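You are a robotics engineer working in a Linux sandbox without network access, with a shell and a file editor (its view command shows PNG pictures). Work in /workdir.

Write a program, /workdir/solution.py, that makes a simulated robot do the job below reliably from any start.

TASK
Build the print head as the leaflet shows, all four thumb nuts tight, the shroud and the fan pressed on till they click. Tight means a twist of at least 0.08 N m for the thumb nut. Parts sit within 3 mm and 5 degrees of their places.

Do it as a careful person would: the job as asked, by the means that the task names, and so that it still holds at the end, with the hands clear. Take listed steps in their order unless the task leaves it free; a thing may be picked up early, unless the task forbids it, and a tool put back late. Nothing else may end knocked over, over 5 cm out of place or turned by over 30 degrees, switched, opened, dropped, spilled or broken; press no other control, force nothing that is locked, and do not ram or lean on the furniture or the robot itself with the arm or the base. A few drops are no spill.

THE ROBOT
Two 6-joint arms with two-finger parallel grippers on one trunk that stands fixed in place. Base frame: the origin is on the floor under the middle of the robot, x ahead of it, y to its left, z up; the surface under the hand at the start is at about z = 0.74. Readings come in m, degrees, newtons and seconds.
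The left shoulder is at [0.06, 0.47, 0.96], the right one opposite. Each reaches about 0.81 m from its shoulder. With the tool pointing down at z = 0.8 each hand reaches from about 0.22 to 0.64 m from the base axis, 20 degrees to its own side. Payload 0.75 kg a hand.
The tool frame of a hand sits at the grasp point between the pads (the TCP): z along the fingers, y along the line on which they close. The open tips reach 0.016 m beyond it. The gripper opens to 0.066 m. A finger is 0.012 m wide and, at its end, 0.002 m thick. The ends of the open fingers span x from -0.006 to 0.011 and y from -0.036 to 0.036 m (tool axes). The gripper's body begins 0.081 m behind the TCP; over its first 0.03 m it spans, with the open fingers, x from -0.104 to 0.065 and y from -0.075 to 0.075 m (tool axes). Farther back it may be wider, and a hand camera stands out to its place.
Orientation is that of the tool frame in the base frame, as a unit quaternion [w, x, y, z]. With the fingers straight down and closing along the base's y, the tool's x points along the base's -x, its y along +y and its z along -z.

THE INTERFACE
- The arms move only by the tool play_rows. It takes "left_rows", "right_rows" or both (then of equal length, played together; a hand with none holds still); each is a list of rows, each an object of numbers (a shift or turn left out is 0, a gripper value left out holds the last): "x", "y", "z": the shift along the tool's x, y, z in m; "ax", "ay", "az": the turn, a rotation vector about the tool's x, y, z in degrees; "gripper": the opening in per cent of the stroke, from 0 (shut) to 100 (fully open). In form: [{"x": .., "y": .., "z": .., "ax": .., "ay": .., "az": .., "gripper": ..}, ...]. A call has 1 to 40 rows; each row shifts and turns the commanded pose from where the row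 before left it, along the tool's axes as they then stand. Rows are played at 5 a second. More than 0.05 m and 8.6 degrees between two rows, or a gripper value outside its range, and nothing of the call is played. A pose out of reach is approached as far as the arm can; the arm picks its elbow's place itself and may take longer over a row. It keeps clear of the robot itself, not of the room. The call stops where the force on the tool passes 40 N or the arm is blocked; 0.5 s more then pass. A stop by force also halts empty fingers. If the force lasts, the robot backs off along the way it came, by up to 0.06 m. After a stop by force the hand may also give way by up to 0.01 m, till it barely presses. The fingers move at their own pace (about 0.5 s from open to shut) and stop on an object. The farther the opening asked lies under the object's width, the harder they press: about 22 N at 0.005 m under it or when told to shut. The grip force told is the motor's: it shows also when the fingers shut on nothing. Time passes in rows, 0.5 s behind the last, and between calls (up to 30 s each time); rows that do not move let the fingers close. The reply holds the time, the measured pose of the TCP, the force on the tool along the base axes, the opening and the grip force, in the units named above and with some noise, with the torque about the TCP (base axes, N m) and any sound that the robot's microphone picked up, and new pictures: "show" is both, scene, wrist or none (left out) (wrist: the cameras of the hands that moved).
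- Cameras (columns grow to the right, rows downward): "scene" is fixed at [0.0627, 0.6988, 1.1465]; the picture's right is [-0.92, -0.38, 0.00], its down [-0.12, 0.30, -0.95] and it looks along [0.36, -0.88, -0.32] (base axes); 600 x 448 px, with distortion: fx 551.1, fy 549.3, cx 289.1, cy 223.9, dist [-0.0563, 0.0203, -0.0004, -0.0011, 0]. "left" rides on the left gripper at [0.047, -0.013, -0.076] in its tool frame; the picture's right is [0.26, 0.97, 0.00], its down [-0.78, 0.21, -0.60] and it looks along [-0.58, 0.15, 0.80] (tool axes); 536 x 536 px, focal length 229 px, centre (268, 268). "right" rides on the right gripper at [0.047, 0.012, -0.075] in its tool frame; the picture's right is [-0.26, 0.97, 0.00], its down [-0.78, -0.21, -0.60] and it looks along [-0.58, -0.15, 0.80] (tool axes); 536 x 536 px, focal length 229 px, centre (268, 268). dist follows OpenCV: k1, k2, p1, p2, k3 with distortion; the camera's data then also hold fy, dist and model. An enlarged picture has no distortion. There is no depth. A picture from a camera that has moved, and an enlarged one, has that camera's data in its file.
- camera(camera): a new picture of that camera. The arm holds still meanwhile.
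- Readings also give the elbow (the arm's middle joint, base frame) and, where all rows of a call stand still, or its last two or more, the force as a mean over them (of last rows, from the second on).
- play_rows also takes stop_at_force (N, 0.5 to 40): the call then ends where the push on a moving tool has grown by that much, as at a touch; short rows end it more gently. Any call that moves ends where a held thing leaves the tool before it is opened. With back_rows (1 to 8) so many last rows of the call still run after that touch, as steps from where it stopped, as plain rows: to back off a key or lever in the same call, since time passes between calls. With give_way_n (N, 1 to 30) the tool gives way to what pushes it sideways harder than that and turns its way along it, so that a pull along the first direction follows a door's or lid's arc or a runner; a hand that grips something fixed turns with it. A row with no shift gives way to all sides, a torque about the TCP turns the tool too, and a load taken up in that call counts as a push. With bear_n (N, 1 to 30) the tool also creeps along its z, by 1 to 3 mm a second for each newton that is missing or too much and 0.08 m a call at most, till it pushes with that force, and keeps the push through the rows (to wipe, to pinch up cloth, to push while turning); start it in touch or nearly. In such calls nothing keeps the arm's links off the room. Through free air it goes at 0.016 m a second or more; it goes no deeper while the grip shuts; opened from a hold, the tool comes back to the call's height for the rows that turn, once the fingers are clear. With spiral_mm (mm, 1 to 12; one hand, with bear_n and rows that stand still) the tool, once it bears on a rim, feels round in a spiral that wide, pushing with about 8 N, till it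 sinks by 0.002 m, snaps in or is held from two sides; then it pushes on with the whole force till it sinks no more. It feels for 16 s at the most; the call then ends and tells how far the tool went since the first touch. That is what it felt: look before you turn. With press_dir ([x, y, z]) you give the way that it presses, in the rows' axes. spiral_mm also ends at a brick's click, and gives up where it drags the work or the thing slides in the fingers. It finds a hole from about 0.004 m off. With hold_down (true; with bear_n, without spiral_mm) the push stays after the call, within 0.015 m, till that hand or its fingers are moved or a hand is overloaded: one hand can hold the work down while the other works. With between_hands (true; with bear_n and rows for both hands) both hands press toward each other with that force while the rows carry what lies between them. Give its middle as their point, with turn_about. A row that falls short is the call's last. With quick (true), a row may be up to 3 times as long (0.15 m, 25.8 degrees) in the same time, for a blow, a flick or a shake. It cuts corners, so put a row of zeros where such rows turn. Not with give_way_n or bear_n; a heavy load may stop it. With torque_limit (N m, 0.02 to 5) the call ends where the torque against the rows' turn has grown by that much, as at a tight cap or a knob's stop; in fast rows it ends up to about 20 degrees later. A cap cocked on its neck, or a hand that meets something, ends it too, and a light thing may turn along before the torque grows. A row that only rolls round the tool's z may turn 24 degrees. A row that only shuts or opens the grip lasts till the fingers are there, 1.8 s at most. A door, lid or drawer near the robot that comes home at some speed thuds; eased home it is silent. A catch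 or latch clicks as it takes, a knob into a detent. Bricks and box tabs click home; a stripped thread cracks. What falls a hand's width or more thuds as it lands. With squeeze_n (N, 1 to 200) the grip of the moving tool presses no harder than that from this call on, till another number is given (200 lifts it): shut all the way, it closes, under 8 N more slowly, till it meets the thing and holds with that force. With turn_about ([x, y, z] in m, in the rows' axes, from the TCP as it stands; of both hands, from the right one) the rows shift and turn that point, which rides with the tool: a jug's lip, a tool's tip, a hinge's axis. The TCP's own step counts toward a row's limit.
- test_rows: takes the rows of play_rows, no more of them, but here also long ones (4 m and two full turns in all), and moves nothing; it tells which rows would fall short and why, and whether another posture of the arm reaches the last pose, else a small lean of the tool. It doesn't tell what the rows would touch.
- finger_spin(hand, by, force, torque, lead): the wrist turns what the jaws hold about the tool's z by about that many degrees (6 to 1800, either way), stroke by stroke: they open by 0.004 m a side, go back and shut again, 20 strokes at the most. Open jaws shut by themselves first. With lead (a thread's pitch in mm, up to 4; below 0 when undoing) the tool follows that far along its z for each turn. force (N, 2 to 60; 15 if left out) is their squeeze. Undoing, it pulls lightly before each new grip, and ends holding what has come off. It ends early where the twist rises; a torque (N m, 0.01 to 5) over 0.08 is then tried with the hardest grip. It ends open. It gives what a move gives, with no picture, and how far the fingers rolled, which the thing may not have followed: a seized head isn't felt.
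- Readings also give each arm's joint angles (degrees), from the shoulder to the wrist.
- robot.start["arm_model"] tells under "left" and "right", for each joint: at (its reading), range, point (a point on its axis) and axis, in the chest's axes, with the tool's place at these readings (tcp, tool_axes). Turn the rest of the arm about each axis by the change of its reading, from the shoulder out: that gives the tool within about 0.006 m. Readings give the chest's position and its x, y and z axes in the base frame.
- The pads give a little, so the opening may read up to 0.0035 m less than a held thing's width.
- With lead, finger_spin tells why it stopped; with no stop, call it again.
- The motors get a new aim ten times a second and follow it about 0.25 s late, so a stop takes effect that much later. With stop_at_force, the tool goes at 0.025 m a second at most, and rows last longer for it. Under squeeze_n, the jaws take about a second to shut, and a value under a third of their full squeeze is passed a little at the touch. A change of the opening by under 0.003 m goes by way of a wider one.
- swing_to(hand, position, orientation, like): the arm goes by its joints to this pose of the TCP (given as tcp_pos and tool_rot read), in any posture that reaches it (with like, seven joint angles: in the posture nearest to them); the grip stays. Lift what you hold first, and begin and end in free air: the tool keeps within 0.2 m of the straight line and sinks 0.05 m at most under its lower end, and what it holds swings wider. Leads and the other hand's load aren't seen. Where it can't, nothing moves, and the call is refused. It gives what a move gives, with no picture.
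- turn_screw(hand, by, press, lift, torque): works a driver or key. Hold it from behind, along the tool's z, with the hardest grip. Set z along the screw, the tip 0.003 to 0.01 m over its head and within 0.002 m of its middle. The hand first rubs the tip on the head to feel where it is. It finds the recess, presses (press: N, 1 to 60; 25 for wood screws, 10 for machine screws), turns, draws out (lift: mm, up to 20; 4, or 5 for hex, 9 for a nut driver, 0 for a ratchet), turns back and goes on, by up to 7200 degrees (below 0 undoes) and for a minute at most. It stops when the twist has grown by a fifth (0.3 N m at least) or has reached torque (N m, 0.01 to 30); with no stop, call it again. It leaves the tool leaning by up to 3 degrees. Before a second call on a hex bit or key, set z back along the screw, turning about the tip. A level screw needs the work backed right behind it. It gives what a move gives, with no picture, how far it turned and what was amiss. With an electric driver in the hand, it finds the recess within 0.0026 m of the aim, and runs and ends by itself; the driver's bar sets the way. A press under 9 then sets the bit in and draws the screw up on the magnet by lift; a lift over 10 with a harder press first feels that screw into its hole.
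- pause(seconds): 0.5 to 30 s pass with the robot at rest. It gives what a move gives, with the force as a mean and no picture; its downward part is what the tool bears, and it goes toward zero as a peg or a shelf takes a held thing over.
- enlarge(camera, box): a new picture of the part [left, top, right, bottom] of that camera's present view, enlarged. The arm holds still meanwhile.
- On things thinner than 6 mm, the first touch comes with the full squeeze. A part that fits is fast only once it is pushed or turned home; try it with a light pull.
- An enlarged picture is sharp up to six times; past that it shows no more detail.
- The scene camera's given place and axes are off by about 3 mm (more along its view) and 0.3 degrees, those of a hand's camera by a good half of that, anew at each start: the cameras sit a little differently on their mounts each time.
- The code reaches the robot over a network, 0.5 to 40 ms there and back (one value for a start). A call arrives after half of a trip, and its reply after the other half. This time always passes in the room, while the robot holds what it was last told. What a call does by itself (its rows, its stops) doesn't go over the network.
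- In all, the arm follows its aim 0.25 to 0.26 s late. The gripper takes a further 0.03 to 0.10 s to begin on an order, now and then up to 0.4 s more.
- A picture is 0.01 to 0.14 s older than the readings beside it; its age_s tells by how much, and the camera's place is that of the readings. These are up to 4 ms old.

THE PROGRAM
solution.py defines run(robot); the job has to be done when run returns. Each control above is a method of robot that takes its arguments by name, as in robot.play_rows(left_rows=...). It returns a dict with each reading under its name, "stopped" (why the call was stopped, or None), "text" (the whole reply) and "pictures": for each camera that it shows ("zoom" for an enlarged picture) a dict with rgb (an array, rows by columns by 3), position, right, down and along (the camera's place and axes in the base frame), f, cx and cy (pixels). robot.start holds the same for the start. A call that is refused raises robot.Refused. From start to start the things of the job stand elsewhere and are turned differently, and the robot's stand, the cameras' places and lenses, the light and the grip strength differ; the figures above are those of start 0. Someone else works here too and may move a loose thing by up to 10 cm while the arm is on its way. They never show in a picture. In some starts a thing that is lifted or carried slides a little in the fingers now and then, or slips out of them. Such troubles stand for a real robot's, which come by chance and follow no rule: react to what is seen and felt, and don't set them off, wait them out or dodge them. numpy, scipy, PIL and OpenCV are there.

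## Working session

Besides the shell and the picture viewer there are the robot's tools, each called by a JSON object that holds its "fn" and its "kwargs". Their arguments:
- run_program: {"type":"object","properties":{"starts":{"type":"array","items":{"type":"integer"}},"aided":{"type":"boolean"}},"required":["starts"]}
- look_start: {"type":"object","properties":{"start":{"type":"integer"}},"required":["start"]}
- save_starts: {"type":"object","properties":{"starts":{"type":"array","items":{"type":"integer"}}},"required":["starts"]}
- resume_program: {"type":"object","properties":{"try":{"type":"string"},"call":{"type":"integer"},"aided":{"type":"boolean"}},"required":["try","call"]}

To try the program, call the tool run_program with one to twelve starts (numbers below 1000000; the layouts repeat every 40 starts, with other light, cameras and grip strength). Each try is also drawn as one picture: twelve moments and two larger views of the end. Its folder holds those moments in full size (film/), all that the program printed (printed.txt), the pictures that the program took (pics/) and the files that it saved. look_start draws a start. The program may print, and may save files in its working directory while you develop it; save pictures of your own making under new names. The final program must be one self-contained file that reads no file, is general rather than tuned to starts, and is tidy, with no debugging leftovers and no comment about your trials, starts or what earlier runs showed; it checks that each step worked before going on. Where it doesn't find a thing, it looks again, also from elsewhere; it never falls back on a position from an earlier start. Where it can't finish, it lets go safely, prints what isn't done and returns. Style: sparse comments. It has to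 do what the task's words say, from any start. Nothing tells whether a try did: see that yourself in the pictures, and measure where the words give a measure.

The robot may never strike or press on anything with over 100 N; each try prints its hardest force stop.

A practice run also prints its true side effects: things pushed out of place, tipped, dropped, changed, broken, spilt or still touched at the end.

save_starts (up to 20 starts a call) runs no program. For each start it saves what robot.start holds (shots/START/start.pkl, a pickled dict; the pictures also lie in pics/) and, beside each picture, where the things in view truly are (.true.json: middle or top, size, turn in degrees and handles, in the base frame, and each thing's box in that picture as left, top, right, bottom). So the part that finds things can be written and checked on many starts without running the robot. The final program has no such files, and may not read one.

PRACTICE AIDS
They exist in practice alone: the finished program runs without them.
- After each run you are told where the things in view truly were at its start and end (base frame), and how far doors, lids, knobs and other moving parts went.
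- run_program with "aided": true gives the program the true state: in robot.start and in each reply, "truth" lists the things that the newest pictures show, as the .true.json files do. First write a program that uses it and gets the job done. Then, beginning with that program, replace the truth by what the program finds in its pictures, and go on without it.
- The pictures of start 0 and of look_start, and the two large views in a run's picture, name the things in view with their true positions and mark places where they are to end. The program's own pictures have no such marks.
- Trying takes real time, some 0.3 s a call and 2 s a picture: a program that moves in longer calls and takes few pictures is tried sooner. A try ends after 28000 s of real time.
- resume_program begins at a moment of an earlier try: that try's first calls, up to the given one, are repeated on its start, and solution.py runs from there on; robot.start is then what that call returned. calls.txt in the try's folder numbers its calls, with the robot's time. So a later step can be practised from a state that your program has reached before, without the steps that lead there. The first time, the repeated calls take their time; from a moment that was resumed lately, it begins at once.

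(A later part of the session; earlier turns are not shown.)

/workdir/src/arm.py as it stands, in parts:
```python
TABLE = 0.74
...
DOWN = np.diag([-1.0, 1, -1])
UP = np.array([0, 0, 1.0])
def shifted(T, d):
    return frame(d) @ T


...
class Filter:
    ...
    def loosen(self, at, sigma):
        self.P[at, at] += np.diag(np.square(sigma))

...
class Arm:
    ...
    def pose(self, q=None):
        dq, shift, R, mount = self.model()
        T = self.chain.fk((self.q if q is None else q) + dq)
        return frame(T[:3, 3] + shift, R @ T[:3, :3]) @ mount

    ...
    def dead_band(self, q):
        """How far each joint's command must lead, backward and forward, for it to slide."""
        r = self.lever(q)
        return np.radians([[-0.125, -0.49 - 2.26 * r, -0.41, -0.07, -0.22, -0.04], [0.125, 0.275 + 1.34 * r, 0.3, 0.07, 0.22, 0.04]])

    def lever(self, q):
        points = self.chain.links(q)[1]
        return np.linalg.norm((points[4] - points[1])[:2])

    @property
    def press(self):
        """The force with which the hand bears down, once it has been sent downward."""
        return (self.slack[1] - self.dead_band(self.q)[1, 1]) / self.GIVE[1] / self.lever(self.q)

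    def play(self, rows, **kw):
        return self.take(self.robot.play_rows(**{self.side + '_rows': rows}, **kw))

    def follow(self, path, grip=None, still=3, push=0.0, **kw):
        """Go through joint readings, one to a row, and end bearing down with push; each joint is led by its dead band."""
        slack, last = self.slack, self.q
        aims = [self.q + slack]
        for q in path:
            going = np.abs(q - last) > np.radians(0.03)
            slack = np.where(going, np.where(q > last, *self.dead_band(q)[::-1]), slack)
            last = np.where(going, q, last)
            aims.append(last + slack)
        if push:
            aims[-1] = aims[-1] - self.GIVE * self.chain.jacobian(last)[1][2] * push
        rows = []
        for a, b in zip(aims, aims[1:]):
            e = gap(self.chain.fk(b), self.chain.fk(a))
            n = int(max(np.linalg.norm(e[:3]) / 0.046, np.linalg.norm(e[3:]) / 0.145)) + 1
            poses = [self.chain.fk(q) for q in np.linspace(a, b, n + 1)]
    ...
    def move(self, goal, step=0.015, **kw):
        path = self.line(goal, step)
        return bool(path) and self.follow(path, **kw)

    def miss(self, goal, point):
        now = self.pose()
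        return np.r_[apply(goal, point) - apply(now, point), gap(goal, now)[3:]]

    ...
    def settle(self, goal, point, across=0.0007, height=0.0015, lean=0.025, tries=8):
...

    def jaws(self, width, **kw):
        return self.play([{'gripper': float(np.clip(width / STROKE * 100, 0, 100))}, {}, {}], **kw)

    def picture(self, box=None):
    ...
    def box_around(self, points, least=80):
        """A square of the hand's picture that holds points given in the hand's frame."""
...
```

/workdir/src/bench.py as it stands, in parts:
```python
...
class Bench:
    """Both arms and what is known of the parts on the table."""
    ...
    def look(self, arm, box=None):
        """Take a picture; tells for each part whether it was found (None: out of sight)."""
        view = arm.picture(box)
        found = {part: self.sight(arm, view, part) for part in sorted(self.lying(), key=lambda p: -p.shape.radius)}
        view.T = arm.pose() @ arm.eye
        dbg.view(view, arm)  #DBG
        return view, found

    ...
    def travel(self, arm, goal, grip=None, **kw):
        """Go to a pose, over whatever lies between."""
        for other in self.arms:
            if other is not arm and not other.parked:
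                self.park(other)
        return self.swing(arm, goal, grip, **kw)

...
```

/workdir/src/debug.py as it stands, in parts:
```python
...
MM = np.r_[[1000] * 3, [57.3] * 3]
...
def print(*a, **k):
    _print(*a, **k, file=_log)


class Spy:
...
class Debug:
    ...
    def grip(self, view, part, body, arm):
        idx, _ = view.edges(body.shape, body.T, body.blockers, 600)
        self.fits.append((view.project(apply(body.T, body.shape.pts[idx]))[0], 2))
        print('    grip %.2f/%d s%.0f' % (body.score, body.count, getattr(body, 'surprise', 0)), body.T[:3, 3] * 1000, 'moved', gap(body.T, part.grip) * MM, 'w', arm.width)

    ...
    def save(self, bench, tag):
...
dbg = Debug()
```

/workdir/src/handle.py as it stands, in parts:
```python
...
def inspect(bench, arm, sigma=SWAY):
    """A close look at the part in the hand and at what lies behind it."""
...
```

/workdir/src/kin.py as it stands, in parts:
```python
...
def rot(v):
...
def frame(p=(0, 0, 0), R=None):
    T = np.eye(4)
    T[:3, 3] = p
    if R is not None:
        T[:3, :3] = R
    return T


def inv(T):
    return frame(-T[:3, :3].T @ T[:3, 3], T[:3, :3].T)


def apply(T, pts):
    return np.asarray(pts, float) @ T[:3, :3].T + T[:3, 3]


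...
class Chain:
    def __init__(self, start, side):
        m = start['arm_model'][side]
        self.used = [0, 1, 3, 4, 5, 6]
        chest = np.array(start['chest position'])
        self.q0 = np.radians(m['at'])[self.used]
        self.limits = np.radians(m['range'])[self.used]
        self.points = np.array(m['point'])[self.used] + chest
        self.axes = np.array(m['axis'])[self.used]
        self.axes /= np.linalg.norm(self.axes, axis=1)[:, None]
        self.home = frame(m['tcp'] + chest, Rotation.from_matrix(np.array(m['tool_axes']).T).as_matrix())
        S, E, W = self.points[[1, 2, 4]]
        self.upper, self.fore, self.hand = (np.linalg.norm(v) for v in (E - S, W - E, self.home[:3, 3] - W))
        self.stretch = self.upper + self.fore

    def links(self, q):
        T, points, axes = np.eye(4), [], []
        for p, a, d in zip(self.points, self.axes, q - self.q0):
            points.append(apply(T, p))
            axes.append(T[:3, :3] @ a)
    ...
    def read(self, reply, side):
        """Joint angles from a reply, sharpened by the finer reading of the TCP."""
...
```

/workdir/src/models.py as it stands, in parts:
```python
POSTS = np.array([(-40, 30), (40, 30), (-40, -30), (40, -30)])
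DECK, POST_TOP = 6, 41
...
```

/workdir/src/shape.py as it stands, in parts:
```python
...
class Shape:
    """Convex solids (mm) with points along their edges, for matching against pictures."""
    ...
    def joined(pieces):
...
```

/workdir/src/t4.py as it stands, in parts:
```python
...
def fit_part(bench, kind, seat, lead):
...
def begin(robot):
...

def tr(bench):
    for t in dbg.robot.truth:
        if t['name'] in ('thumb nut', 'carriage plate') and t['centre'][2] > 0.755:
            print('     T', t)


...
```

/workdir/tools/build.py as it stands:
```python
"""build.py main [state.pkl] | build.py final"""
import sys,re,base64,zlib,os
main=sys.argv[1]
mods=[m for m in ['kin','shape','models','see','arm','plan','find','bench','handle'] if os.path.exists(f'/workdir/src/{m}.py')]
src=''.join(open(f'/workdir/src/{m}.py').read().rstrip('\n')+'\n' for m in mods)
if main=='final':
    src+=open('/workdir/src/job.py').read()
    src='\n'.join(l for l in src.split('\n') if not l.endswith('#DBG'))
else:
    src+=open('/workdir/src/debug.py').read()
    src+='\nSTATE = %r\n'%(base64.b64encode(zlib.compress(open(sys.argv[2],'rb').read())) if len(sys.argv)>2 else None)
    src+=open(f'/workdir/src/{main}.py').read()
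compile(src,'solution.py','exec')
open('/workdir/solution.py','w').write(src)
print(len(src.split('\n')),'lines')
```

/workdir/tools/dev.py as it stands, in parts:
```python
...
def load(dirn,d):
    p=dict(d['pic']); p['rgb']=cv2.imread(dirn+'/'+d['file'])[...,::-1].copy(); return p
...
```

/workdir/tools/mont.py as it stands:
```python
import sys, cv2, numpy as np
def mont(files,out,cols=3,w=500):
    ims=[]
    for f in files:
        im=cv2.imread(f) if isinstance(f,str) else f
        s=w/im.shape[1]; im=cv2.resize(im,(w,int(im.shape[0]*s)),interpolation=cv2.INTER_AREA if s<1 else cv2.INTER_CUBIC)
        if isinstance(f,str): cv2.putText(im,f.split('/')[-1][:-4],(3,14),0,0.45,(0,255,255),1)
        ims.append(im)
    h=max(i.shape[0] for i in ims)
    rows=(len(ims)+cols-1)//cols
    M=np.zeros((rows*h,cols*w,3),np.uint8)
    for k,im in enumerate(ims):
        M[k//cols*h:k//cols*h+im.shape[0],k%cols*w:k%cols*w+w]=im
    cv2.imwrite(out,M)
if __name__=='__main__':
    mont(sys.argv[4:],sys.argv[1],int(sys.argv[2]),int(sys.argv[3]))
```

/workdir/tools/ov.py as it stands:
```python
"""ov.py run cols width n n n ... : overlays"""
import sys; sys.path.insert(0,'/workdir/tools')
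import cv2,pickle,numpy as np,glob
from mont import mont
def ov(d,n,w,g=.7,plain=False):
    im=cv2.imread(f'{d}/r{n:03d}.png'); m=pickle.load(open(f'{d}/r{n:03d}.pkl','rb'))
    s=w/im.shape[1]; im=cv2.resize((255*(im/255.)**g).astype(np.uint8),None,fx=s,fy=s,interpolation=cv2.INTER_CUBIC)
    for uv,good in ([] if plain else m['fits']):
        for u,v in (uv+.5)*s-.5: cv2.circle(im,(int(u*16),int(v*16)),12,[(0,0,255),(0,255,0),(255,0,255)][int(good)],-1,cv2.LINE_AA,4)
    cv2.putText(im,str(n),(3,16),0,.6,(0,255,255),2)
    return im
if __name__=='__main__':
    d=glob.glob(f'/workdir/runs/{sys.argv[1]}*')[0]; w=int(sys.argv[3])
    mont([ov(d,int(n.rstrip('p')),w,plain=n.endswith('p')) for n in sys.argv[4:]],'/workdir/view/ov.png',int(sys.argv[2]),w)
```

View /workdir/view/ov.png

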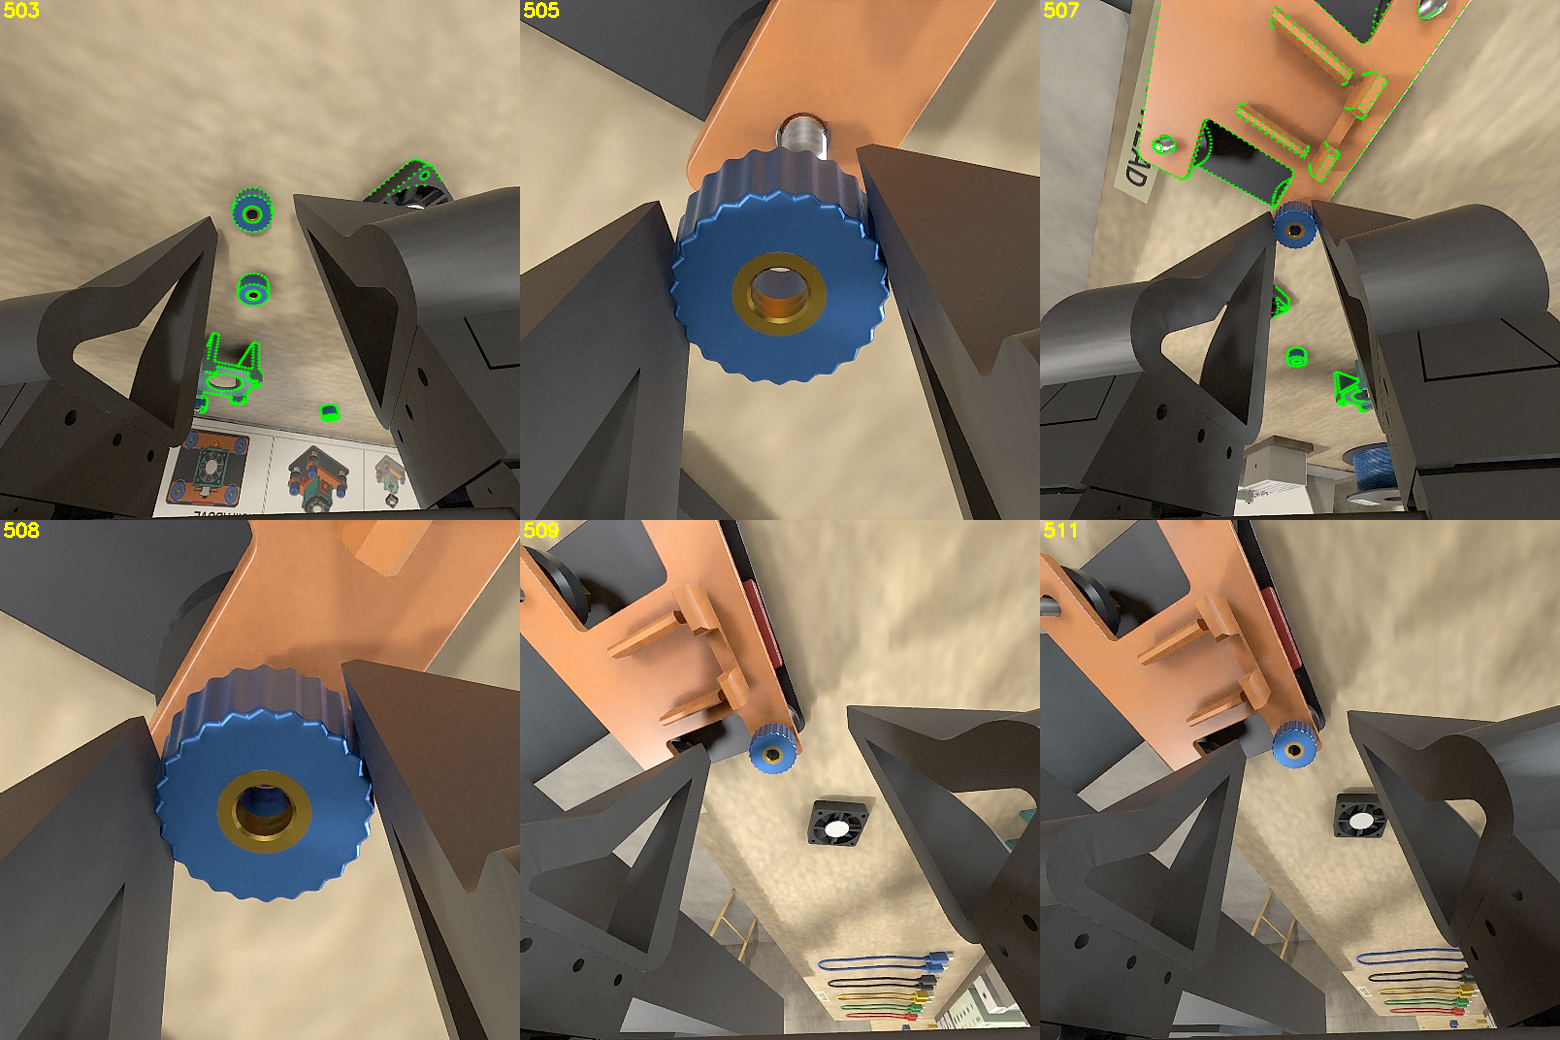

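```bash
cd /workdir; python3 - <<'E'
import pickle,numpy as np
st=pickle.load(open('shots/0/start.pkl','rb'))
for s in ('left','right'):
    m=st['arm_model'][s]; print(m['range'],m['axis'][6],m['point'][6],m['tcp'],m['tool_axes'])
E
python3 - <<'E'
import re
s=open('/workdir/src/arm.py').read()
s=s.replace('''    def jaws(self, width, **kw):''','''    @property
    def twist(self):
        """The torque of the last joint, its own friction included."""
        return self.slack[5] / self.GIVE[5]

    def roll(self, angle, step=23.9, still=0, **kw):
        """Turn the last joint alone to a reading."""
        turn = np.degrees(angle - self.q[5])
        n = int(min(abs(turn) / step, 39 - still)) + 1
        return not self.play([{'az': turn / n}] * n + [{}] * still, **kw)['stopped']

    def bear(self, force, **kw):
        """Lean on what the hand touches; with no force, take the weight off it."""
        return self.move(shifted(self.pose(), UP * (-0.0007 if force else 0.0007)), push=force, **kw)

    def jaws(self, width, **kw):''')
open('/workdir/src/arm.py','w').write(s)
t=open('/workdir/src/t4.py').read()
t=t[:t.index('def tr(bench):')]
open('/workdir/src/base.py','w').write(t)
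b=open('/workdir/tools/build.py').read()
b=b.replace("    src+=open(f'/workdir/src/{main}.py').read()","    src+=open('/workdir/src/base.py').read() if main in('t5','t6','t7') else ''\n    src+=open(f'/workdir/src/{main}.py').read()")
open('/workdir/tools/build.py','w').write(b)
E
cat > src/t5.py <<'E'
def tr(bench, at):
    for t in dbg.robot.truth:
        if t['name'] == 'carriage plate' or t['name'] == 'thumb nut' and np.linalg.norm(np.array(t['centre'][:2]) - at[:2]) < 0.02:
            print('     T', t['name'], t['centre'], t['yaw'], t['tilt'], {k: v for k, v in t.items() if k not in ('name', 'centre', 'size', 'yaw', 'tilt')})


def nut(bench, post, press, top):
    plate = bench.plate
    arm, part, grasp, seat = fit_part(bench, 'nut', frame(np.r_[POSTS[post], DECK + 27] / 1000), 0)
    lead = 0.008

    def goal(height=0.0):
        return shifted(plate.T @ seat, UP * height) @ inv(part.grip)

    bench.travel(arm, goal(lead + 0.014))
    bench.look(arm)
    inspect(bench, arm)
    arm.settle(goal(lead + 0.0035), part.grip[:3, 3], across=0.0012, height=0.002)
    bench.look(arm)
    arm.settle(goal(lead + 0.003), part.grip[:3, 3], across=0.0006, height=0.0022)
    arm.move(goal(lead - 0.004), 0.003)
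    print('    in', arm.miss(goal(), part.grip[:3, 3]) * MM, 'press %.1f' % arm.press, arm.force)
    bench.parts.remove(part)
    arm.held = None
    END, up, total = np.radians(160), 0.006, 0
    for stroke in range(14):
        q0 = arm.q[5]
        free = arm.roll(END, 23.9 if up > 0.0018 else 10, torque_limit=0.07)
        total += arm.q[5] - q0
        up = max(0.006 - 0.0008 * total / 2 / np.pi, 0)
        print('  stroke', stroke, 'rolled %.0f total %.2f' % (np.degrees(arm.q[5] - q0), total / 2 / np.pi), 'twist %.3f' % arm.twist, 'press %.1f' % arm.press, 'w', arm.width,
              arm.robot.last['stopped'], 'z %.1f' % (arm.pose()[2, 3] * 1000), 'clock', dbg.clock)
        if not free:
            print(arm.robot.last['text'])
            bench.filt.loosen(plate.at, [0.003, 0.003, 0.08])
            bench.look(arm)
            tr(bench, (plate.T @ seat)[:3, 3])
            dbg.save(bench, 'seat')
            arm.bear(10)
            for i in range(14):
                arm.roll(arm.q[5] + np.radians(4), still=2)
                print('    tighten q %.1f twist %.3f press %.1f' % (np.degrees(arm.q[5]), arm.twist, arm.press), arm.width, 'z %.1f' % (arm.pose()[2, 3] * 1000), arm.robot.last['stopped'])
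                if i % 3 == 2 or arm.twist > top:
                    bench.filt.loosen(plate.at, [0.002, 0.002, 0.08])
                    bench.look(arm)
                    tr(bench, (plate.T @ seat)[:3, 3])
                if arm.twist > top:
                    break
        arm.bear(0, still=0)
        arm.jaws(0.028)
        plate.shape = Shape.joined(bench.pieces + [(part.shape, shifted(seat, UP * up))])
        arm.move(shifted(arm.pose(), UP * 0.011), still=0)
        if not free:
            break
        arm.roll(-END)
        bench.filt.loosen(plate.at, [0.002, 0.002, 0.05])
        bench.look(arm)
        tr(bench, (plate.T @ seat)[:3, 3])
        x = arm.pose()[:3, 0]
        hold = lambda: frame(apply(plate.T @ seat, [0, 0, up + 0.0195]), rot([0, 0, np.arctan2(-x[1], -x[0])]) @ DOWN)
        arm.move(hold())
        arm.settle(hold(), [0, 0, 0.014], across=0.0008, height=0.0015, lean=0.015, tries=4)
        print('    off', arm.miss(hold(), [0, 0, 0.014]) * MM)
        arm.jaws(0)
        arm.bear(press, still=0)
    bench.pieces.append((part.shape, seat))
    plate.shape = Shape.joined(bench.pieces)
    bench.filt.loosen(plate.at, [0.002, 0.002, 0.05])
    arm.move(shifted(arm.pose(), UP * 0.02))
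    bench.look(arm)
    view = arm.picture(arm.box_around(apply(inv(arm.pose()) @ plate.T @ seat, part.shape.corners), 90))
    dbg.view(view, arm)
    tr(bench, (plate.T @ seat)[:3, 3])
    dbg.save(bench, 'nut')


def run(robot):
    bench = begin(robot)
    plate = bench.plate
    bench.pieces = [(s, shifted(T, UP * 0.0003 * (i > 0))) for i, (s, T) in enumerate(bench.pieces)]
    plate.shape = Shape.joined(bench.pieces)
    bench.filt.loosen(plate.at, [0.003, 0.003, 0.03])
    bench.look(bench.arms[0])
    nut(bench, 1, 5, 0.25)
E
python3 tools/build.py t5 runs/015_start0/state_317_mount.pkl
```

```text
[[-175.0, 175.0], [-104.0, 70.0], [0.0, 0.0], [2.0, 178.0], [-175.0, 175.0], [-105.0, 126.0], [-175.0, 175.0]] [0.0081, -0.0141, 0.9999] [0.2875, 0.0421, 0.1862] [0.2868, 0.0435, 0.0912] [[-1.0, 0.0013, 0.0073], [0.0014, 0.9999, 0.0141], [-0.0073, 0.0141, -0.9999]]
[[-175.0, 175.0], [-104.0, 70.0], [0.0, 0.0], [2.0, 178.0], [-175.0, 175.0], [-105.0, 126.0], [-175.0, 175.0]] [-0.0095, -0.005, -0.9999] [0.4091, -0.3042, 0.1639] [0.4083, -0.3047, 0.0689] [[-1.0, -0.0013, 0.0087], [-0.0013, 1.0, -0.005], [-0.0087, -0.005, -1.0]]
1531 lines
```

```bash
cd /workdir; python3 - <<'E'
s=open('/workdir/src/arm.py').read()
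s=s.replace('''        """The torque of the last joint, its own friction included."""
        return self.slack[5] / self.GIVE[5]
''','''        """The clockwise torque of the last joint, its own friction included."""
        return self.slack[5] / self.GIVE[5] * self.chain.clockwise

    @property
    def wound(self):
        return self.q[5] * self.chain.clockwise
''').replace("turn = np.degrees(angle - self.q[5])","turn = np.degrees(angle - self.wound)").replace("Turn the last joint alone to a reading.","Turn the last joint alone, till it is wound clockwise to this angle.")
open('/workdir/src/arm.py','w').write(s)
s=open('/workdir/src/kin.py').read()
s=s.replace('''        self.stretch = self.upper + self.fore
''','''        self.stretch = self.upper + self.fore

    @property
    def clockwise(self):
        return np.sign(self.axes[5] @ self.home[:3, 2])
''')
open('/workdir/src/kin.py','w').write(s)
s=open('/workdir/src/t5.py').read().replace('arm.q[5]','arm.wound')
open('/workdir/src/t5.py','w').write(s)
E
python3 tools/build.py t5 runs/015_start0/state_317_mount.pkl
```

```text
1539 lines
```

{"fn": "resume_program", "kwargs": {"try": "015_start0", "call": 317, "aided": true}}

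```text
start 0: the program ran to its end; ended at 550 s after 96 calls; force stops 0; side effects: none; picture: runs/017_start0/film.png
truly, at the start (base frame, m): carriage plate middle [0.445, -0.043, 0.76], turned -86.0 degrees; round spacer middle [0.537, -0.117, 0.744], turned 172.0 degrees; carriage wheel middle [0.318, -0.034, 0.745], turned -101.0 degrees; round spacer middle [0.305, 0.084, 0.744], turned -10.0 degrees; carriage wheel middle [0.33, 0.032, 0.745], turned 40.0 degrees; hex spacer middle [0.445, 0.201, 0.744], turned -169.0 degrees; carriage wheel middle [0.573, -0.312, 0.745], turned 93.0 degrees; hex spacer middle [0.364, -0.03, 0.744], turned -70.0 degrees; carriage wheel middle [0.499, -0.299, 0.745], turned 24.0 degrees; hot end mount middle [0.551, 0.09, 0.753], turned -101.0 degrees; hot end middle [0.369, 0.099, 0.751], turned -56.0 degrees; thumb nut middle [0.571, -0.043, 0.745], turned 142.0 degrees; thumb nut middle [0.605, -0.195, 0.745], turned 30.0 degrees; thumb nut middle [0.362, -0.221, 0.745], turned 172.0 degrees; thumb nut middle [0.414, -0.201, 0.745], turned -3.0 degrees; fan shroud middle [0.499, -0.192, 0.755], turned 91.0 degrees
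truly, at the end (base frame, m): carriage plate middle [0.289, -0.012, 0.76], turned -87.0 degrees; carriage wheel middle [0.321, -0.051, 0.76], turned 123.0 degrees; round spacer middle [0.317, 0.029, 0.75], turned 78.0 degrees; carriage wheel middle [0.317, 0.029, 0.76], turned 153.0 degrees; carriage wheel middle [0.261, -0.054, 0.76], turned -104.0 degrees; hex spacer middle [0.257, 0.026, 0.75], turned -16.0 degrees; carriage wheel middle [0.257, 0.026, 0.76], turned 107.0 degrees; hot end mount middle [0.289, -0.013, 0.778], turned -87.0 degrees; hot end middle [0.369, 0.099, 0.751], turned -56.0 degrees; thumb nut middle [0.571, -0.043, 0.745], turned 142.0 degrees; thumb nut middle [0.605, -0.195, 0.745], turned 30.0 degrees; thumb nut middle [0.341, -0.073, 0.745], turned 70.0 degrees; thumb nut middle [0.414, -0.201, 0.745], turned -3.0 degrees; fan shroud middle [0.499, -0.192, 0.755], turned 91.0 degrees; hot end fan middle [0.338, -0.149, 0.745], turned 70.0 degrees; guide post middle [0.455, 0.379, 0.776], turned -90.0 degrees
```

```bash
cd /workdir; grep -v -E 'settle|pic ' runs/017*/log.txt | cut -c1-220
```

```text
== nut [ 0.36 -0.22] right cost 2.2 tilt 0 plan 0.2 s
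    TRUE nut [0.363, -0.221, 0.745] yaw 171.0 tilt 0 [0.74, 0.75] mine [ 362.5 -221.5  740. ]
    closed 0.0184 [ 0.16  0.46  1.91 -0.    0.38 -0.17]
    grip 0.79/61 s3 [ 0.25 -0.34 17.55] moved [-0.87 -0.36  0.95  0.03 -0.18  0.22] w 0.0184
    in [ 1.14 -0.1  -5.23  0.15 -0.33 -0.29] press 8.2 [ 0.54  2.02 11.5 ]
  stroke 0 rolled 61 total 0.17 twist 0.011 press 3.8 w 0.0184 None z 795.8 clock 445.7
     T carriage plate [0.282, -0.016, 0.76] -86.0 0 {'foot_top_z': [0.74, 0.78]}
     T thumb nut [0.321, -0.038, 0.783] 1.0 90 {'foot_top_z': [0.77, 0.796]}
    off [-0.58 -1.   -0.91 -0.51  0.28  0.1 ]
  stroke 1 rolled 319 total 1.06 twist 0.110 press 14.0 w 0.0 None z 795.7 clock 466.0
     T carriage plate [0.283, -0.015, 0.76] -85.0 0 {'foot_top_z': [0.74, 0.78]}
    off [-0.14  0.4  -0.33  0.07  0.09 -0.78]
  stroke 2 rolled 319 total 1.94 twist 0.054 press 10.9 w 0.0 None z 795.5 clock 481.3
     T carriage plate [0.283, -0.015, 0.76] -85.0 0 {'foot_top_z': [0.74, 0.78]}
    off [ 0.09 -0.24 -0.46 -0.15  0.24 -0.51]
  stroke 3 rolled 319 total 2.83 twist 0.010 press 14.0 w 0.0 None z 795.7 clock 495.9
     T carriage plate [0.284, -0.015, 0.76] -85.0 0 {'foot_top_z': [0.74, 0.78]}
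    off [-0.19  0.43  0.52  0.01  0.03 -0.56]
  stroke 4 rolled 319 total 3.71 twist 0.004 press 15.6 w 0.0 None z 795.9 clock 510.4
     T carriage plate [0.286, -0.011, 0.76] -85.0 0 {'foot_top_z': [0.74, 0.78]}
    off [ 0.06 -0.67  1.01  0.17 -0.2  -0.02]
  stroke 5 rolled 273 total 4.47 twist 0.033 press 0.8 w 0.0 stopped in row 14 (right hand): the held thing left the tool; the commanded pose is now the measured one z 788.8 clock 528.1
clock: 528.1
left_tcp_pos: [0.3266, 0.3992, 0.9427]
left_tool_rot: [-0.004, 0.153, 0.988, -0.006]
left_force: [0.8, 0.0, -0.1]
left_ft_torque: [-0.04, -0.01, -0.01]
left_grip_width: 0.0377
left_gripper_force: 0.1
left_joint angles: [14.3, -10.6, 0.0, 124.8, 0.8, 66.1, -3.7]
left_elbow: [0.0632, 0.469, 1.2658]
right_tcp_pos: [0.3201, -0.0454, 0.7875]
right_tool_rot: [0.012, 0.449, 0.893, -0.01]
right_force: [3.2, 4.9, 4.2]
right_ft_torque: [-0.19, 0.02, 0.03]
right_grip_width: 0.0
right_gripper_force: 17.3
right_joint angles: [59.1, 42.1, 0.0, 79.2, -1.7, 59.8, 113.4]
right_elbow: [0.1859, -0.259, 1.1429]
right joints allow a turn about the tool's z of: [60.0, -280.0]
chest position: [-0.0001, 0.0001, 0.9601]
chest axes: [[1.0, 0.0, 0.0001], [0.0, 1.0, 0.0], [-0.0001, 0.0, 1.0]]
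stopped in row 14 (right hand): the held thing left the tool; the commanded pose is now the measured one
     T carriage plate [0.289, -0.012, 0.76] -86.0 0 {'foot_top_z': [0.74, 0.78]}
    tighten q 115.8 twist 0.074 press 17.0 0.0 z 788.2 None
    tighten q 119.6 twist 0.156 press 19.0 0.0 z 788.1 None
    tighten q 123.3 twist 0.169 press 18.7 0.0 z 788.1 None
     T carriage plate [0.289, -0.012, 0.76] -86.0 0 {'foot_top_z': [0.74, 0.78]}
    tighten q 127.4 twist 0.196 press 18.1 0.0 z 788.1 None
    tighten q 131.6 twist 0.124 press 20.5 0.0 z 788.3 None
    tighten q 135.6 twist 0.095 press 18.3 0.0 z 788.4 None
     T carriage plate [0.289, -0.012, 0.76] -86.0 0 {'foot_top_z': [0.74, 0.78]}
    tighten q 139.5 twist 0.060 press 18.9 0.0 z 788.3 None
    tighten q 143.7 twist 0.056 press 17.2 0.0 z 788.4 None
    tighten q 147.5 twist 0.117 press 18.5 0.0 z 788.3 None
     T carriage plate [0.289, -0.012, 0.76] -86.0 0 {'foot_top_z': [0.74, 0.78]}
    tighten q 151.7 twist 0.123 press 20.4 0.0 z 788.0 None
    tighten q 155.3 twist 0.125 press 18.4 0.0 z 788.0 None
    tighten q 159.9 twist 0.119 press 20.0 0.0 z 787.9 None
     T carriage plate [0.289, -0.012, 0.76] -87.0 0 {'foot_top_z': [0.74, 0.78]}
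    tighten q 163.5 twist 0.133 press 19.5 0.0 z 788.2 None
    tighten q 167.7 twist 0.104 press 17.3 0.0 z 788.3 None
     T carriage plate [0.289, -0.012, 0.76] -87.0 0 {'foot_top_z': [0.74, 0.78]}
```

```bash
cd /workdir; head -30 runs/017*/log.txt | cut -c1-200; python3 tools/ov.py 017 3 520 505 506 507p 508p 509p 510p
```

```text
   pic 501 (call 1, 0 s) plate 0.76/400 s2 [0.3, -3.8, 0.2]; hotend 0.72/110 s0 [0.0, 0.0, -0.1]; fan 0.89/219 s0 [0.1, -0.2, -0.3]; nut 0.88/70 s1 [0.5, -1.4, -1.4]; nut 0.89/64 s0 [0.5, -0.9, -0.9] 
== nut [ 0.36 -0.22] right cost 2.2 tilt 0 plan 0.2 s
   pic 502 (call 4, 428 s) shroud 0.71/246 s1 [0.8, 0.4, -0.1]; fan 0.96/85 s0 [-0.2, 0.2, 0.3]; nut 0.70/70 s2 [1.3, -0.1, -0.6]; nut 0.80/48 s0 [1.0, -0.0, -0.5]; nut 0.93/68 s0 [0.5, 0.1, -0.6] +1/
    settle [ -1.48   2.86 -25.95   0.95  -0.24   0.06]
    settle [-0.69 -1.49 -0.06  0.04 -0.03  0.33]
   pic 503 (call 6, 429 s) shroud 0.79/194 s1 [0.4, -0.1, -0.2]; fan 0.96/55 s0 [-0.1, -0.1, 0.1]; nut 0.64/70 s1 [1.3, 0.4, -0.7]; nut 0.73/25 s0 [0.5, 0.1, -0.3]; nut 0.94/69 s0 [0.3, -0.0, -0.4] +1
    settle [ 1.38 -0.74  0.84 -0.26  0.11 -0.11]
    settle [ 0.04  0.08  1.38 -0.12  0.39 -0.43]
    TRUE nut [0.363, -0.221, 0.745] yaw 171.0 tilt 0 [0.74, 0.75] mine [ 362.5 -221.5  740. ]
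    closed 0.0184 [ 0.16  0.46  1.91 -0.    0.38 -0.17]
   pic 504 (call 12, 439 s) plate 0.75/385 s1 [0.2, -0.3, -0.1]; shroud 0.72/80 s1 [0.1, -0.1, -0.8]; fan 0.84/59 s0 [-0.0, 0.1, -0.1]; nut 0.91/69 s0 [1.0, -1.5, -1.3] +0/0
    grip 0.79/61 s3 [ 0.25 -0.34 17.55] moved [-0.87 -0.36  0.95  0.03 -0.18  0.22] w 0.0184
   pic 505 (call 13, 439 s) plate 0.66/48 s1 [0.1, -0.1, 0.3] +0/0
    settle [ 3.06  5.78 -4.51  1.37 -0.03  0.08]
    settle [ 0.38 -1.71 -0.69 -0.1   0.16  0.32]
    settle [-1.26 -1.09 -0.33 -0.16  0.16  0.34]
    settle [ 0.66 -0.2  -0.48  0.36 -0.14 -0.31]
   pic 506 (call 17, 443 s) plate 0.73/397 s1 [-0.2, 0.2, -0.1]; shroud 0.74/118 s1 [0.1, -0.3, -0.5]; fan 0.86/42 s0 [-0.0, 0.0, -0.0]; nut 0.87/69 s0 [1.1, -1.7, -1.3] +0/0
    settle [ 0.48 -0.06 -1.08  0.34 -0.1  -0.33]
    in [ 1.14 -0.1  -5.23  0.15 -0.33 -0.29] press 8.2 [ 0.54  2.02 11.5 ]
  stroke 0 rolled 61 total 0.17 twist 0.011 press 3.8 w 0.0184 None z 795.8 clock 445.7
   pic 507 (call 24, 452 s) plate 0.61/400 s1 [0.0, -0.1, -0.4]; fan 0.88/56 s0 [0.2, -0.0, 0.1] +0/0
     T carriage plate [0.282, -0.016, 0.76] -86.0 0 {'foot_top_z': [0.74, 0.78]}
     T thumb nut [0.321, -0.038, 0.783] 1.0 90 {'foot_top_z': [0.77, 0.796]}
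    settle [ 1.2   0.84 -0.16  0.17 -0.18 -0.14]
    settle [ 0.14  0.34  2.22 -0.17  0.16 -0.2 ]
    settle [ 0.68  0.77  0.83  0.16 -0.06 -0.07]
    settle [-1.45 -2.7  -1.5  -0.33  0.17  0.09]
    settle [-0.58 -1.   -0.91 -0.51  0.28  0.1 ]
    off [-0.58 -1.   -0.91 -0.51  0.28  0.1 ]
```

View /workdir/view/ov.png

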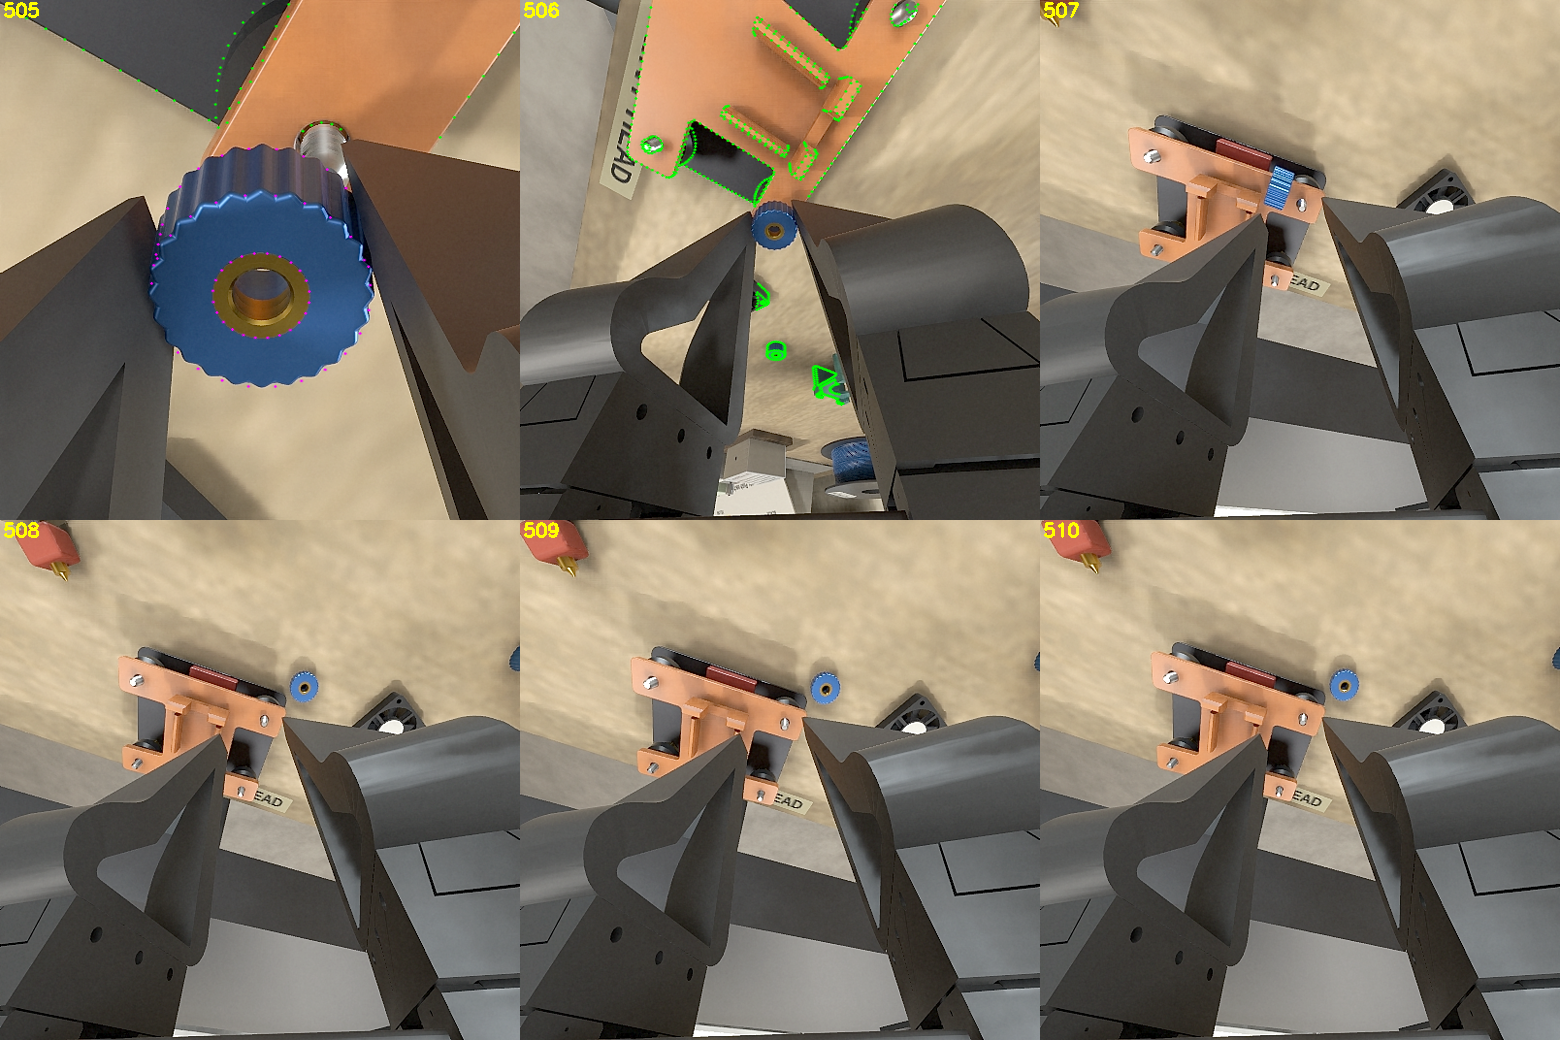

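```bash
cd /workdir; grep -E '^    (in|home|down|seated) |^==' runs/015*/log.txt | cut -c1-200; cat tools/an5.py tools/an4.py | head -50
```

```text
== site 7.570947060371228 [ 0.28 -0.01] ['wheel', 'wheel']
== relay wheel [ 0.32 -0.03] -> [ 0.26 -0.2 ] right cost 2.1 tilt 0
    down [-0.29  1.24 -1.73 -0.09  0.03  0.52] 7.17715492401726
== relay wheel [0.33 0.03] -> [0.26 0.2 ] left cost 2.3 tilt 0
    down [-0.46  1.08  0.19  0.43  0.16  0.15] 4.889562511078388
== relay plate [ 0.44 -0.04] -> [ 0.28 -0.01] right cost 1.0 tilt 0
    down [ 1.22  0.23  0.34  0.14 -0.41  0.14] 6.38234412023093
== round [0.3  0.08] left cost 2.8 tilt 0 plan 0.7 s
    in [-0.16 -0.3   8.22 -0.13  0.01  0.16] press -0.2 [-5.7   9.45  2.22]
    home [ 0.07  0.05 -0.25 -0.26 -0.27 -0.08] press 4.4 [-3.09  4.88  7.43]
    seated [ 0.09 -0.27  0.26  0.05  0.42 -0.37]
== round [ 0.54 -0.12] right cost 4.1 tilt 10 plan 0.4 s
    in [-1.96 -2.44  0.36 -0.54  0.59 -0.19] press 9.4 [ 0.45  1.11 12.57]
    in [ 0.82  1.24  8.6   0.24 -0.12  0.01] press 0.1 [0.47 1.89 3.33]
    home [-0.35 -0.06 -0.45 -0.25  0.23 -0.13] press 2.9 [-0.13  1.55  6.08]
    seated [ 0.03  0.27  0.52  0.15 -0.02  0.3 ]
== hex [ 0.36 -0.03] right cost 2.9 tilt 0 plan 0.5 s
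    in [-2.08 -6.44  1.5  -0.82  0.38  0.2 ] press 5.7 [-1.99 -5.42  8.35]
    in [ 0.11  1.03 10.98  0.19  0.03 -0.08] press -0.1 [0.91 1.76 3.04]
    home [ 0.85  1.38  0.7   0.53 -0.01 -0.01] press 3.7 [-2.06 -6.75  6.69]
    seated [-0.13  0.37 -0.21 -0.56 -0.03 -0.79]
== hex [0.44 0.2 ] left cost 3.1 tilt 0 plan 0.2 s
    in [ 2.05 -1.28 10.92 -0.41  0.08  0.27] press -0.0 [ 2.09 -4.6   3.21]
    home [-1.12  0.26  0.27 -0.4  -0.28 -0.3 ] press 0.0 [-6.06 15.72  2.84]
    seated [ 0.18 -0.95 -0.8   0.56  0.22 -0.92]
== wheel [0.26 0.2 ] left cost 1.4 tilt 0 plan 0.3 s
    in [ 0.16  0.53  5.58  0.11 -0.08  0.28] press 0.0 [-0.73  1.72  2.97]
    home [-0.3   1.14 -0.56 -0.02  0.26  0.21] press 2.6 [ 0.81 -0.95  5.74]
    seated [ 0.11 -0.16  0.56 -0.1  -0.45  0.15]
== wheel [ 0.26 -0.2 ] right cost 1.4 tilt 0 plan 0.2 s
    in [ 1.16  1.06 10.22  0.11 -0.16  0.09] press -0.1 [0.83 1.96 3.11]
    home [-0.17 -1.38 -0.57 -0.07 -0.15 -0.3 ] press 2.2 [-4.32 -7.49  5.17]
    seated [ 0.14  0.26  0.51  0.16 -0.02  0.  ]
== wheel [ 0.5 -0.3] right cost 1.2 tilt 0 plan 0.1 s
    in [-0.66 -1.96  8.1  -0.15  0.16 -0.15] press -0.5 [ -3.9  -11.52   1.92]
    home [-0.35 -1.21 -0.12 -0.36  0.05 -0.19] press 3.9 [0.05 1.16 7.01]
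    seated [-0.12 -0.09  0.25  0.22  0.22  1.08]
== wheel [ 0.57 -0.31] right cost 1.9 tilt 0 plan 0.1 s
    in [-0.11 -0.59  6.06  0.01  0.09 -0.08] press -0.2 [-3.64 -7.25  2.47]
    home [-0.93 -1.7  -0.16 -0.37  0.08  0.3 ] press 4.3 [0.42 1.02 7.47]
    seated [-0.07  0.37 -0.03  0.41 -0.05 -0.34]
== mount [0.55 0.09] left cost 4.7 tilt -20 plan 0.0 s
    in [ 0.35 -0.86  9.61 -0.18 -0.24  0.26] press -0.5 [ 0.38 -2.74  2.72]
    home [-0.46  1.85 -4.54  0.23  0.53  0.35] press 5.9 [-3.23  9.45  8.61]
    seated [-0.07 -0.66  4.69 -0.1  -0.03  0.15]
import sys; sys.path.insert(0,'/workdir/tools')
from dev import *
log=pickle.load(open('runs/011_start0/log.pkl','rb'))
p=lambda v:' '.join('%5.2f'%x for x in v)
prev=None
for tag,r,pic in log:
    g=cv2.cvtColor(pic['rgb'],cv2.COLOR_RGB2GRAY).astype(np.float32); C=camT(pic)
    if prev:
        mask=np.zeros(g.shape,np.uint8); mask[:200]=1
        _,W=cv2.findTransformECC(prev[0],g,np.eye(2,3,dtype=np.float32),cv2.MOTION_AFFINE,(3,50,1e-6),mask,3)
        sh=lambda u,v:(W@[u,v,1]-[u,v])
        D=inv(prev[1])@C
        print('%-3s'%tag,r['right_tcp_pos'],r['right_tool_rot'],r['right_joint angles'],r['right_elbow'],'cam',p(D[:3,3]*1000),p(np.degrees(rotvec(D[:3,:3]))),'img',p(sh(268,60)))
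    prev=g,C
print(pic['right'],pic['position'])
import sys; sys.path.insert(0,'/workdir/tools')
from dev import *
st=pickle.load(open('/workdir/shots/0/start.pkl','rb')); c=Chain(st,'right')
log=pickle.load(open('runs/007_start0/log.pkl','rb'))
MM=np.r_[[1000]*3,[57.3]*3]
for a,b in((0,20),(20,37)):
    off=np.mean([l[1]-l[2] for l in log[a:b]],0)
    last=log[a][2]; lc=log[a][1]
    for tag,cm,q,f in log[a:b]:
        e=gap(c.fk(np.radians(cm-off)),c.fk(np.radians(q)))*MM
        print('%-5s'%tag,'moved',gap(c.fk(np.radians(q)),c.fk(np.radians(last)))*MM,'err',e); last=q
    print('step',gap(c.fk(np.radians(log[a+2][1])),c.fk(np.radians(log[a+1][1])))*MM)
```

```bash
cd /workdir; cat > src/t6.py <<'E'
def run(robot):
    robot = dbg.robot = Spy(robot)
    bench = Bench(robot)
    arm = bench.arms[1]
    for p in ([0.27, -0.12], [0.30, -0.30]):
        arm.move(frame([*p, TABLE + 0.08], rot([0, 0, 0.8]) @ DOWN), grip=0)
        arm.move(frame([*p, TABLE + 0.036], rot([0, 0, 0.8]) @ DOWN))
        print('lever', arm.lever(arm.q), 'dead band', np.degrees(arm.dead_band(arm.q)))
        cmd = 0
        for dz in [0.004] * 3 + [0.002] * 12 + [0, 0] + [0.004] * 4 + [-0.004] * 14:
            arm.play([{'z': dz}, {}, {}, {}])
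            cmd += dz
            print('cmd %.1f z %.1f' % (-cmd * 1000, arm.pose()[2, 3] * 1000), arm.force, 'press %.1f' % arm.press, 'slack', np.degrees(arm.slack), np.degrees(arm.q))
        arm.move(frame([*p, TABLE + 0.1], rot([0, 0, 0.8]) @ DOWN))
E
python3 tools/build.py t6
```

```text
1469 lines
```

{"fn": "run_program", "kwargs": {"starts": [0]}}

```text
start 0: the program ran to its end; ended at 106 s after 76 calls; force stops 5, the hardest at 49 N; side effects: none; picture: runs/018_start0/film.png
truly, at the start (base frame, m): carriage plate middle [0.445, -0.043, 0.76], turned -86.0 degrees; round spacer middle [0.537, -0.117, 0.744], turned 172.0 degrees; carriage wheel middle [0.318, -0.034, 0.745], turned -101.0 degrees; round spacer middle [0.305, 0.084, 0.744], turned -10.0 degrees; carriage wheel middle [0.33, 0.032, 0.745], turned 40.0 degrees; hex spacer middle [0.445, 0.201, 0.744], turned -169.0 degrees; carriage wheel middle [0.573, -0.312, 0.745], turned 93.0 degrees; hex spacer middle [0.364, -0.03, 0.744], turned -70.0 degrees; carriage wheel middle [0.499, -0.299, 0.745], turned 24.0 degrees; hot end mount middle [0.551, 0.09, 0.753], turned -101.0 degrees; hot end middle [0.369, 0.099, 0.751], turned -56.0 degrees; thumb nut middle [0.571, -0.043, 0.745], turned 142.0 degrees; thumb nut middle [0.605, -0.195, 0.745], turned 30.0 degrees; thumb nut middle [0.362, -0.221, 0.745], turned 172.0 degrees; thumb nut middle [0.414, -0.201, 0.745], turned -3.0 degrees; fan shroud middle [0.499, -0.192, 0.755], turned 91.0 degrees
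truly, at the end (base frame, m): carriage plate middle [0.445, -0.043, 0.76], turned -86.0 degrees; round spacer middle [0.537, -0.117, 0.744], turned 172.0 degrees; carriage wheel middle [0.318, -0.034, 0.745], turned -101.0 degrees; round spacer middle [0.305, 0.084, 0.744], turned -10.0 degrees; carriage wheel middle [0.33, 0.032, 0.745], turned 40.0 degrees; hex spacer middle [0.445, 0.201, 0.744], turned -169.0 degrees; carriage wheel middle [0.573, -0.312, 0.745], turned 93.0 degrees; hex spacer middle [0.364, -0.03, 0.744], turned -70.0 degrees; carriage wheel middle [0.499, -0.299, 0.745], turned 24.0 degrees; hot end mount middle [0.551, 0.09, 0.753], turned -101.0 degrees; hot end middle [0.369, 0.099, 0.751], turned -56.0 degrees; thumb nut middle [0.571, -0.043, 0.745], turned 142.0 degrees; thumb nut middle [0.605, -0.195, 0.745], turned 30.0 degrees; thumb nut middle [0.362, -0.221, 0.745], turned 172.0 degrees; thumb nut middle [0.414, -0.201, 0.745], turned -3.0 degrees; fan shroud middle [0.499, -0.192, 0.755], turned 91.0 degrees
```

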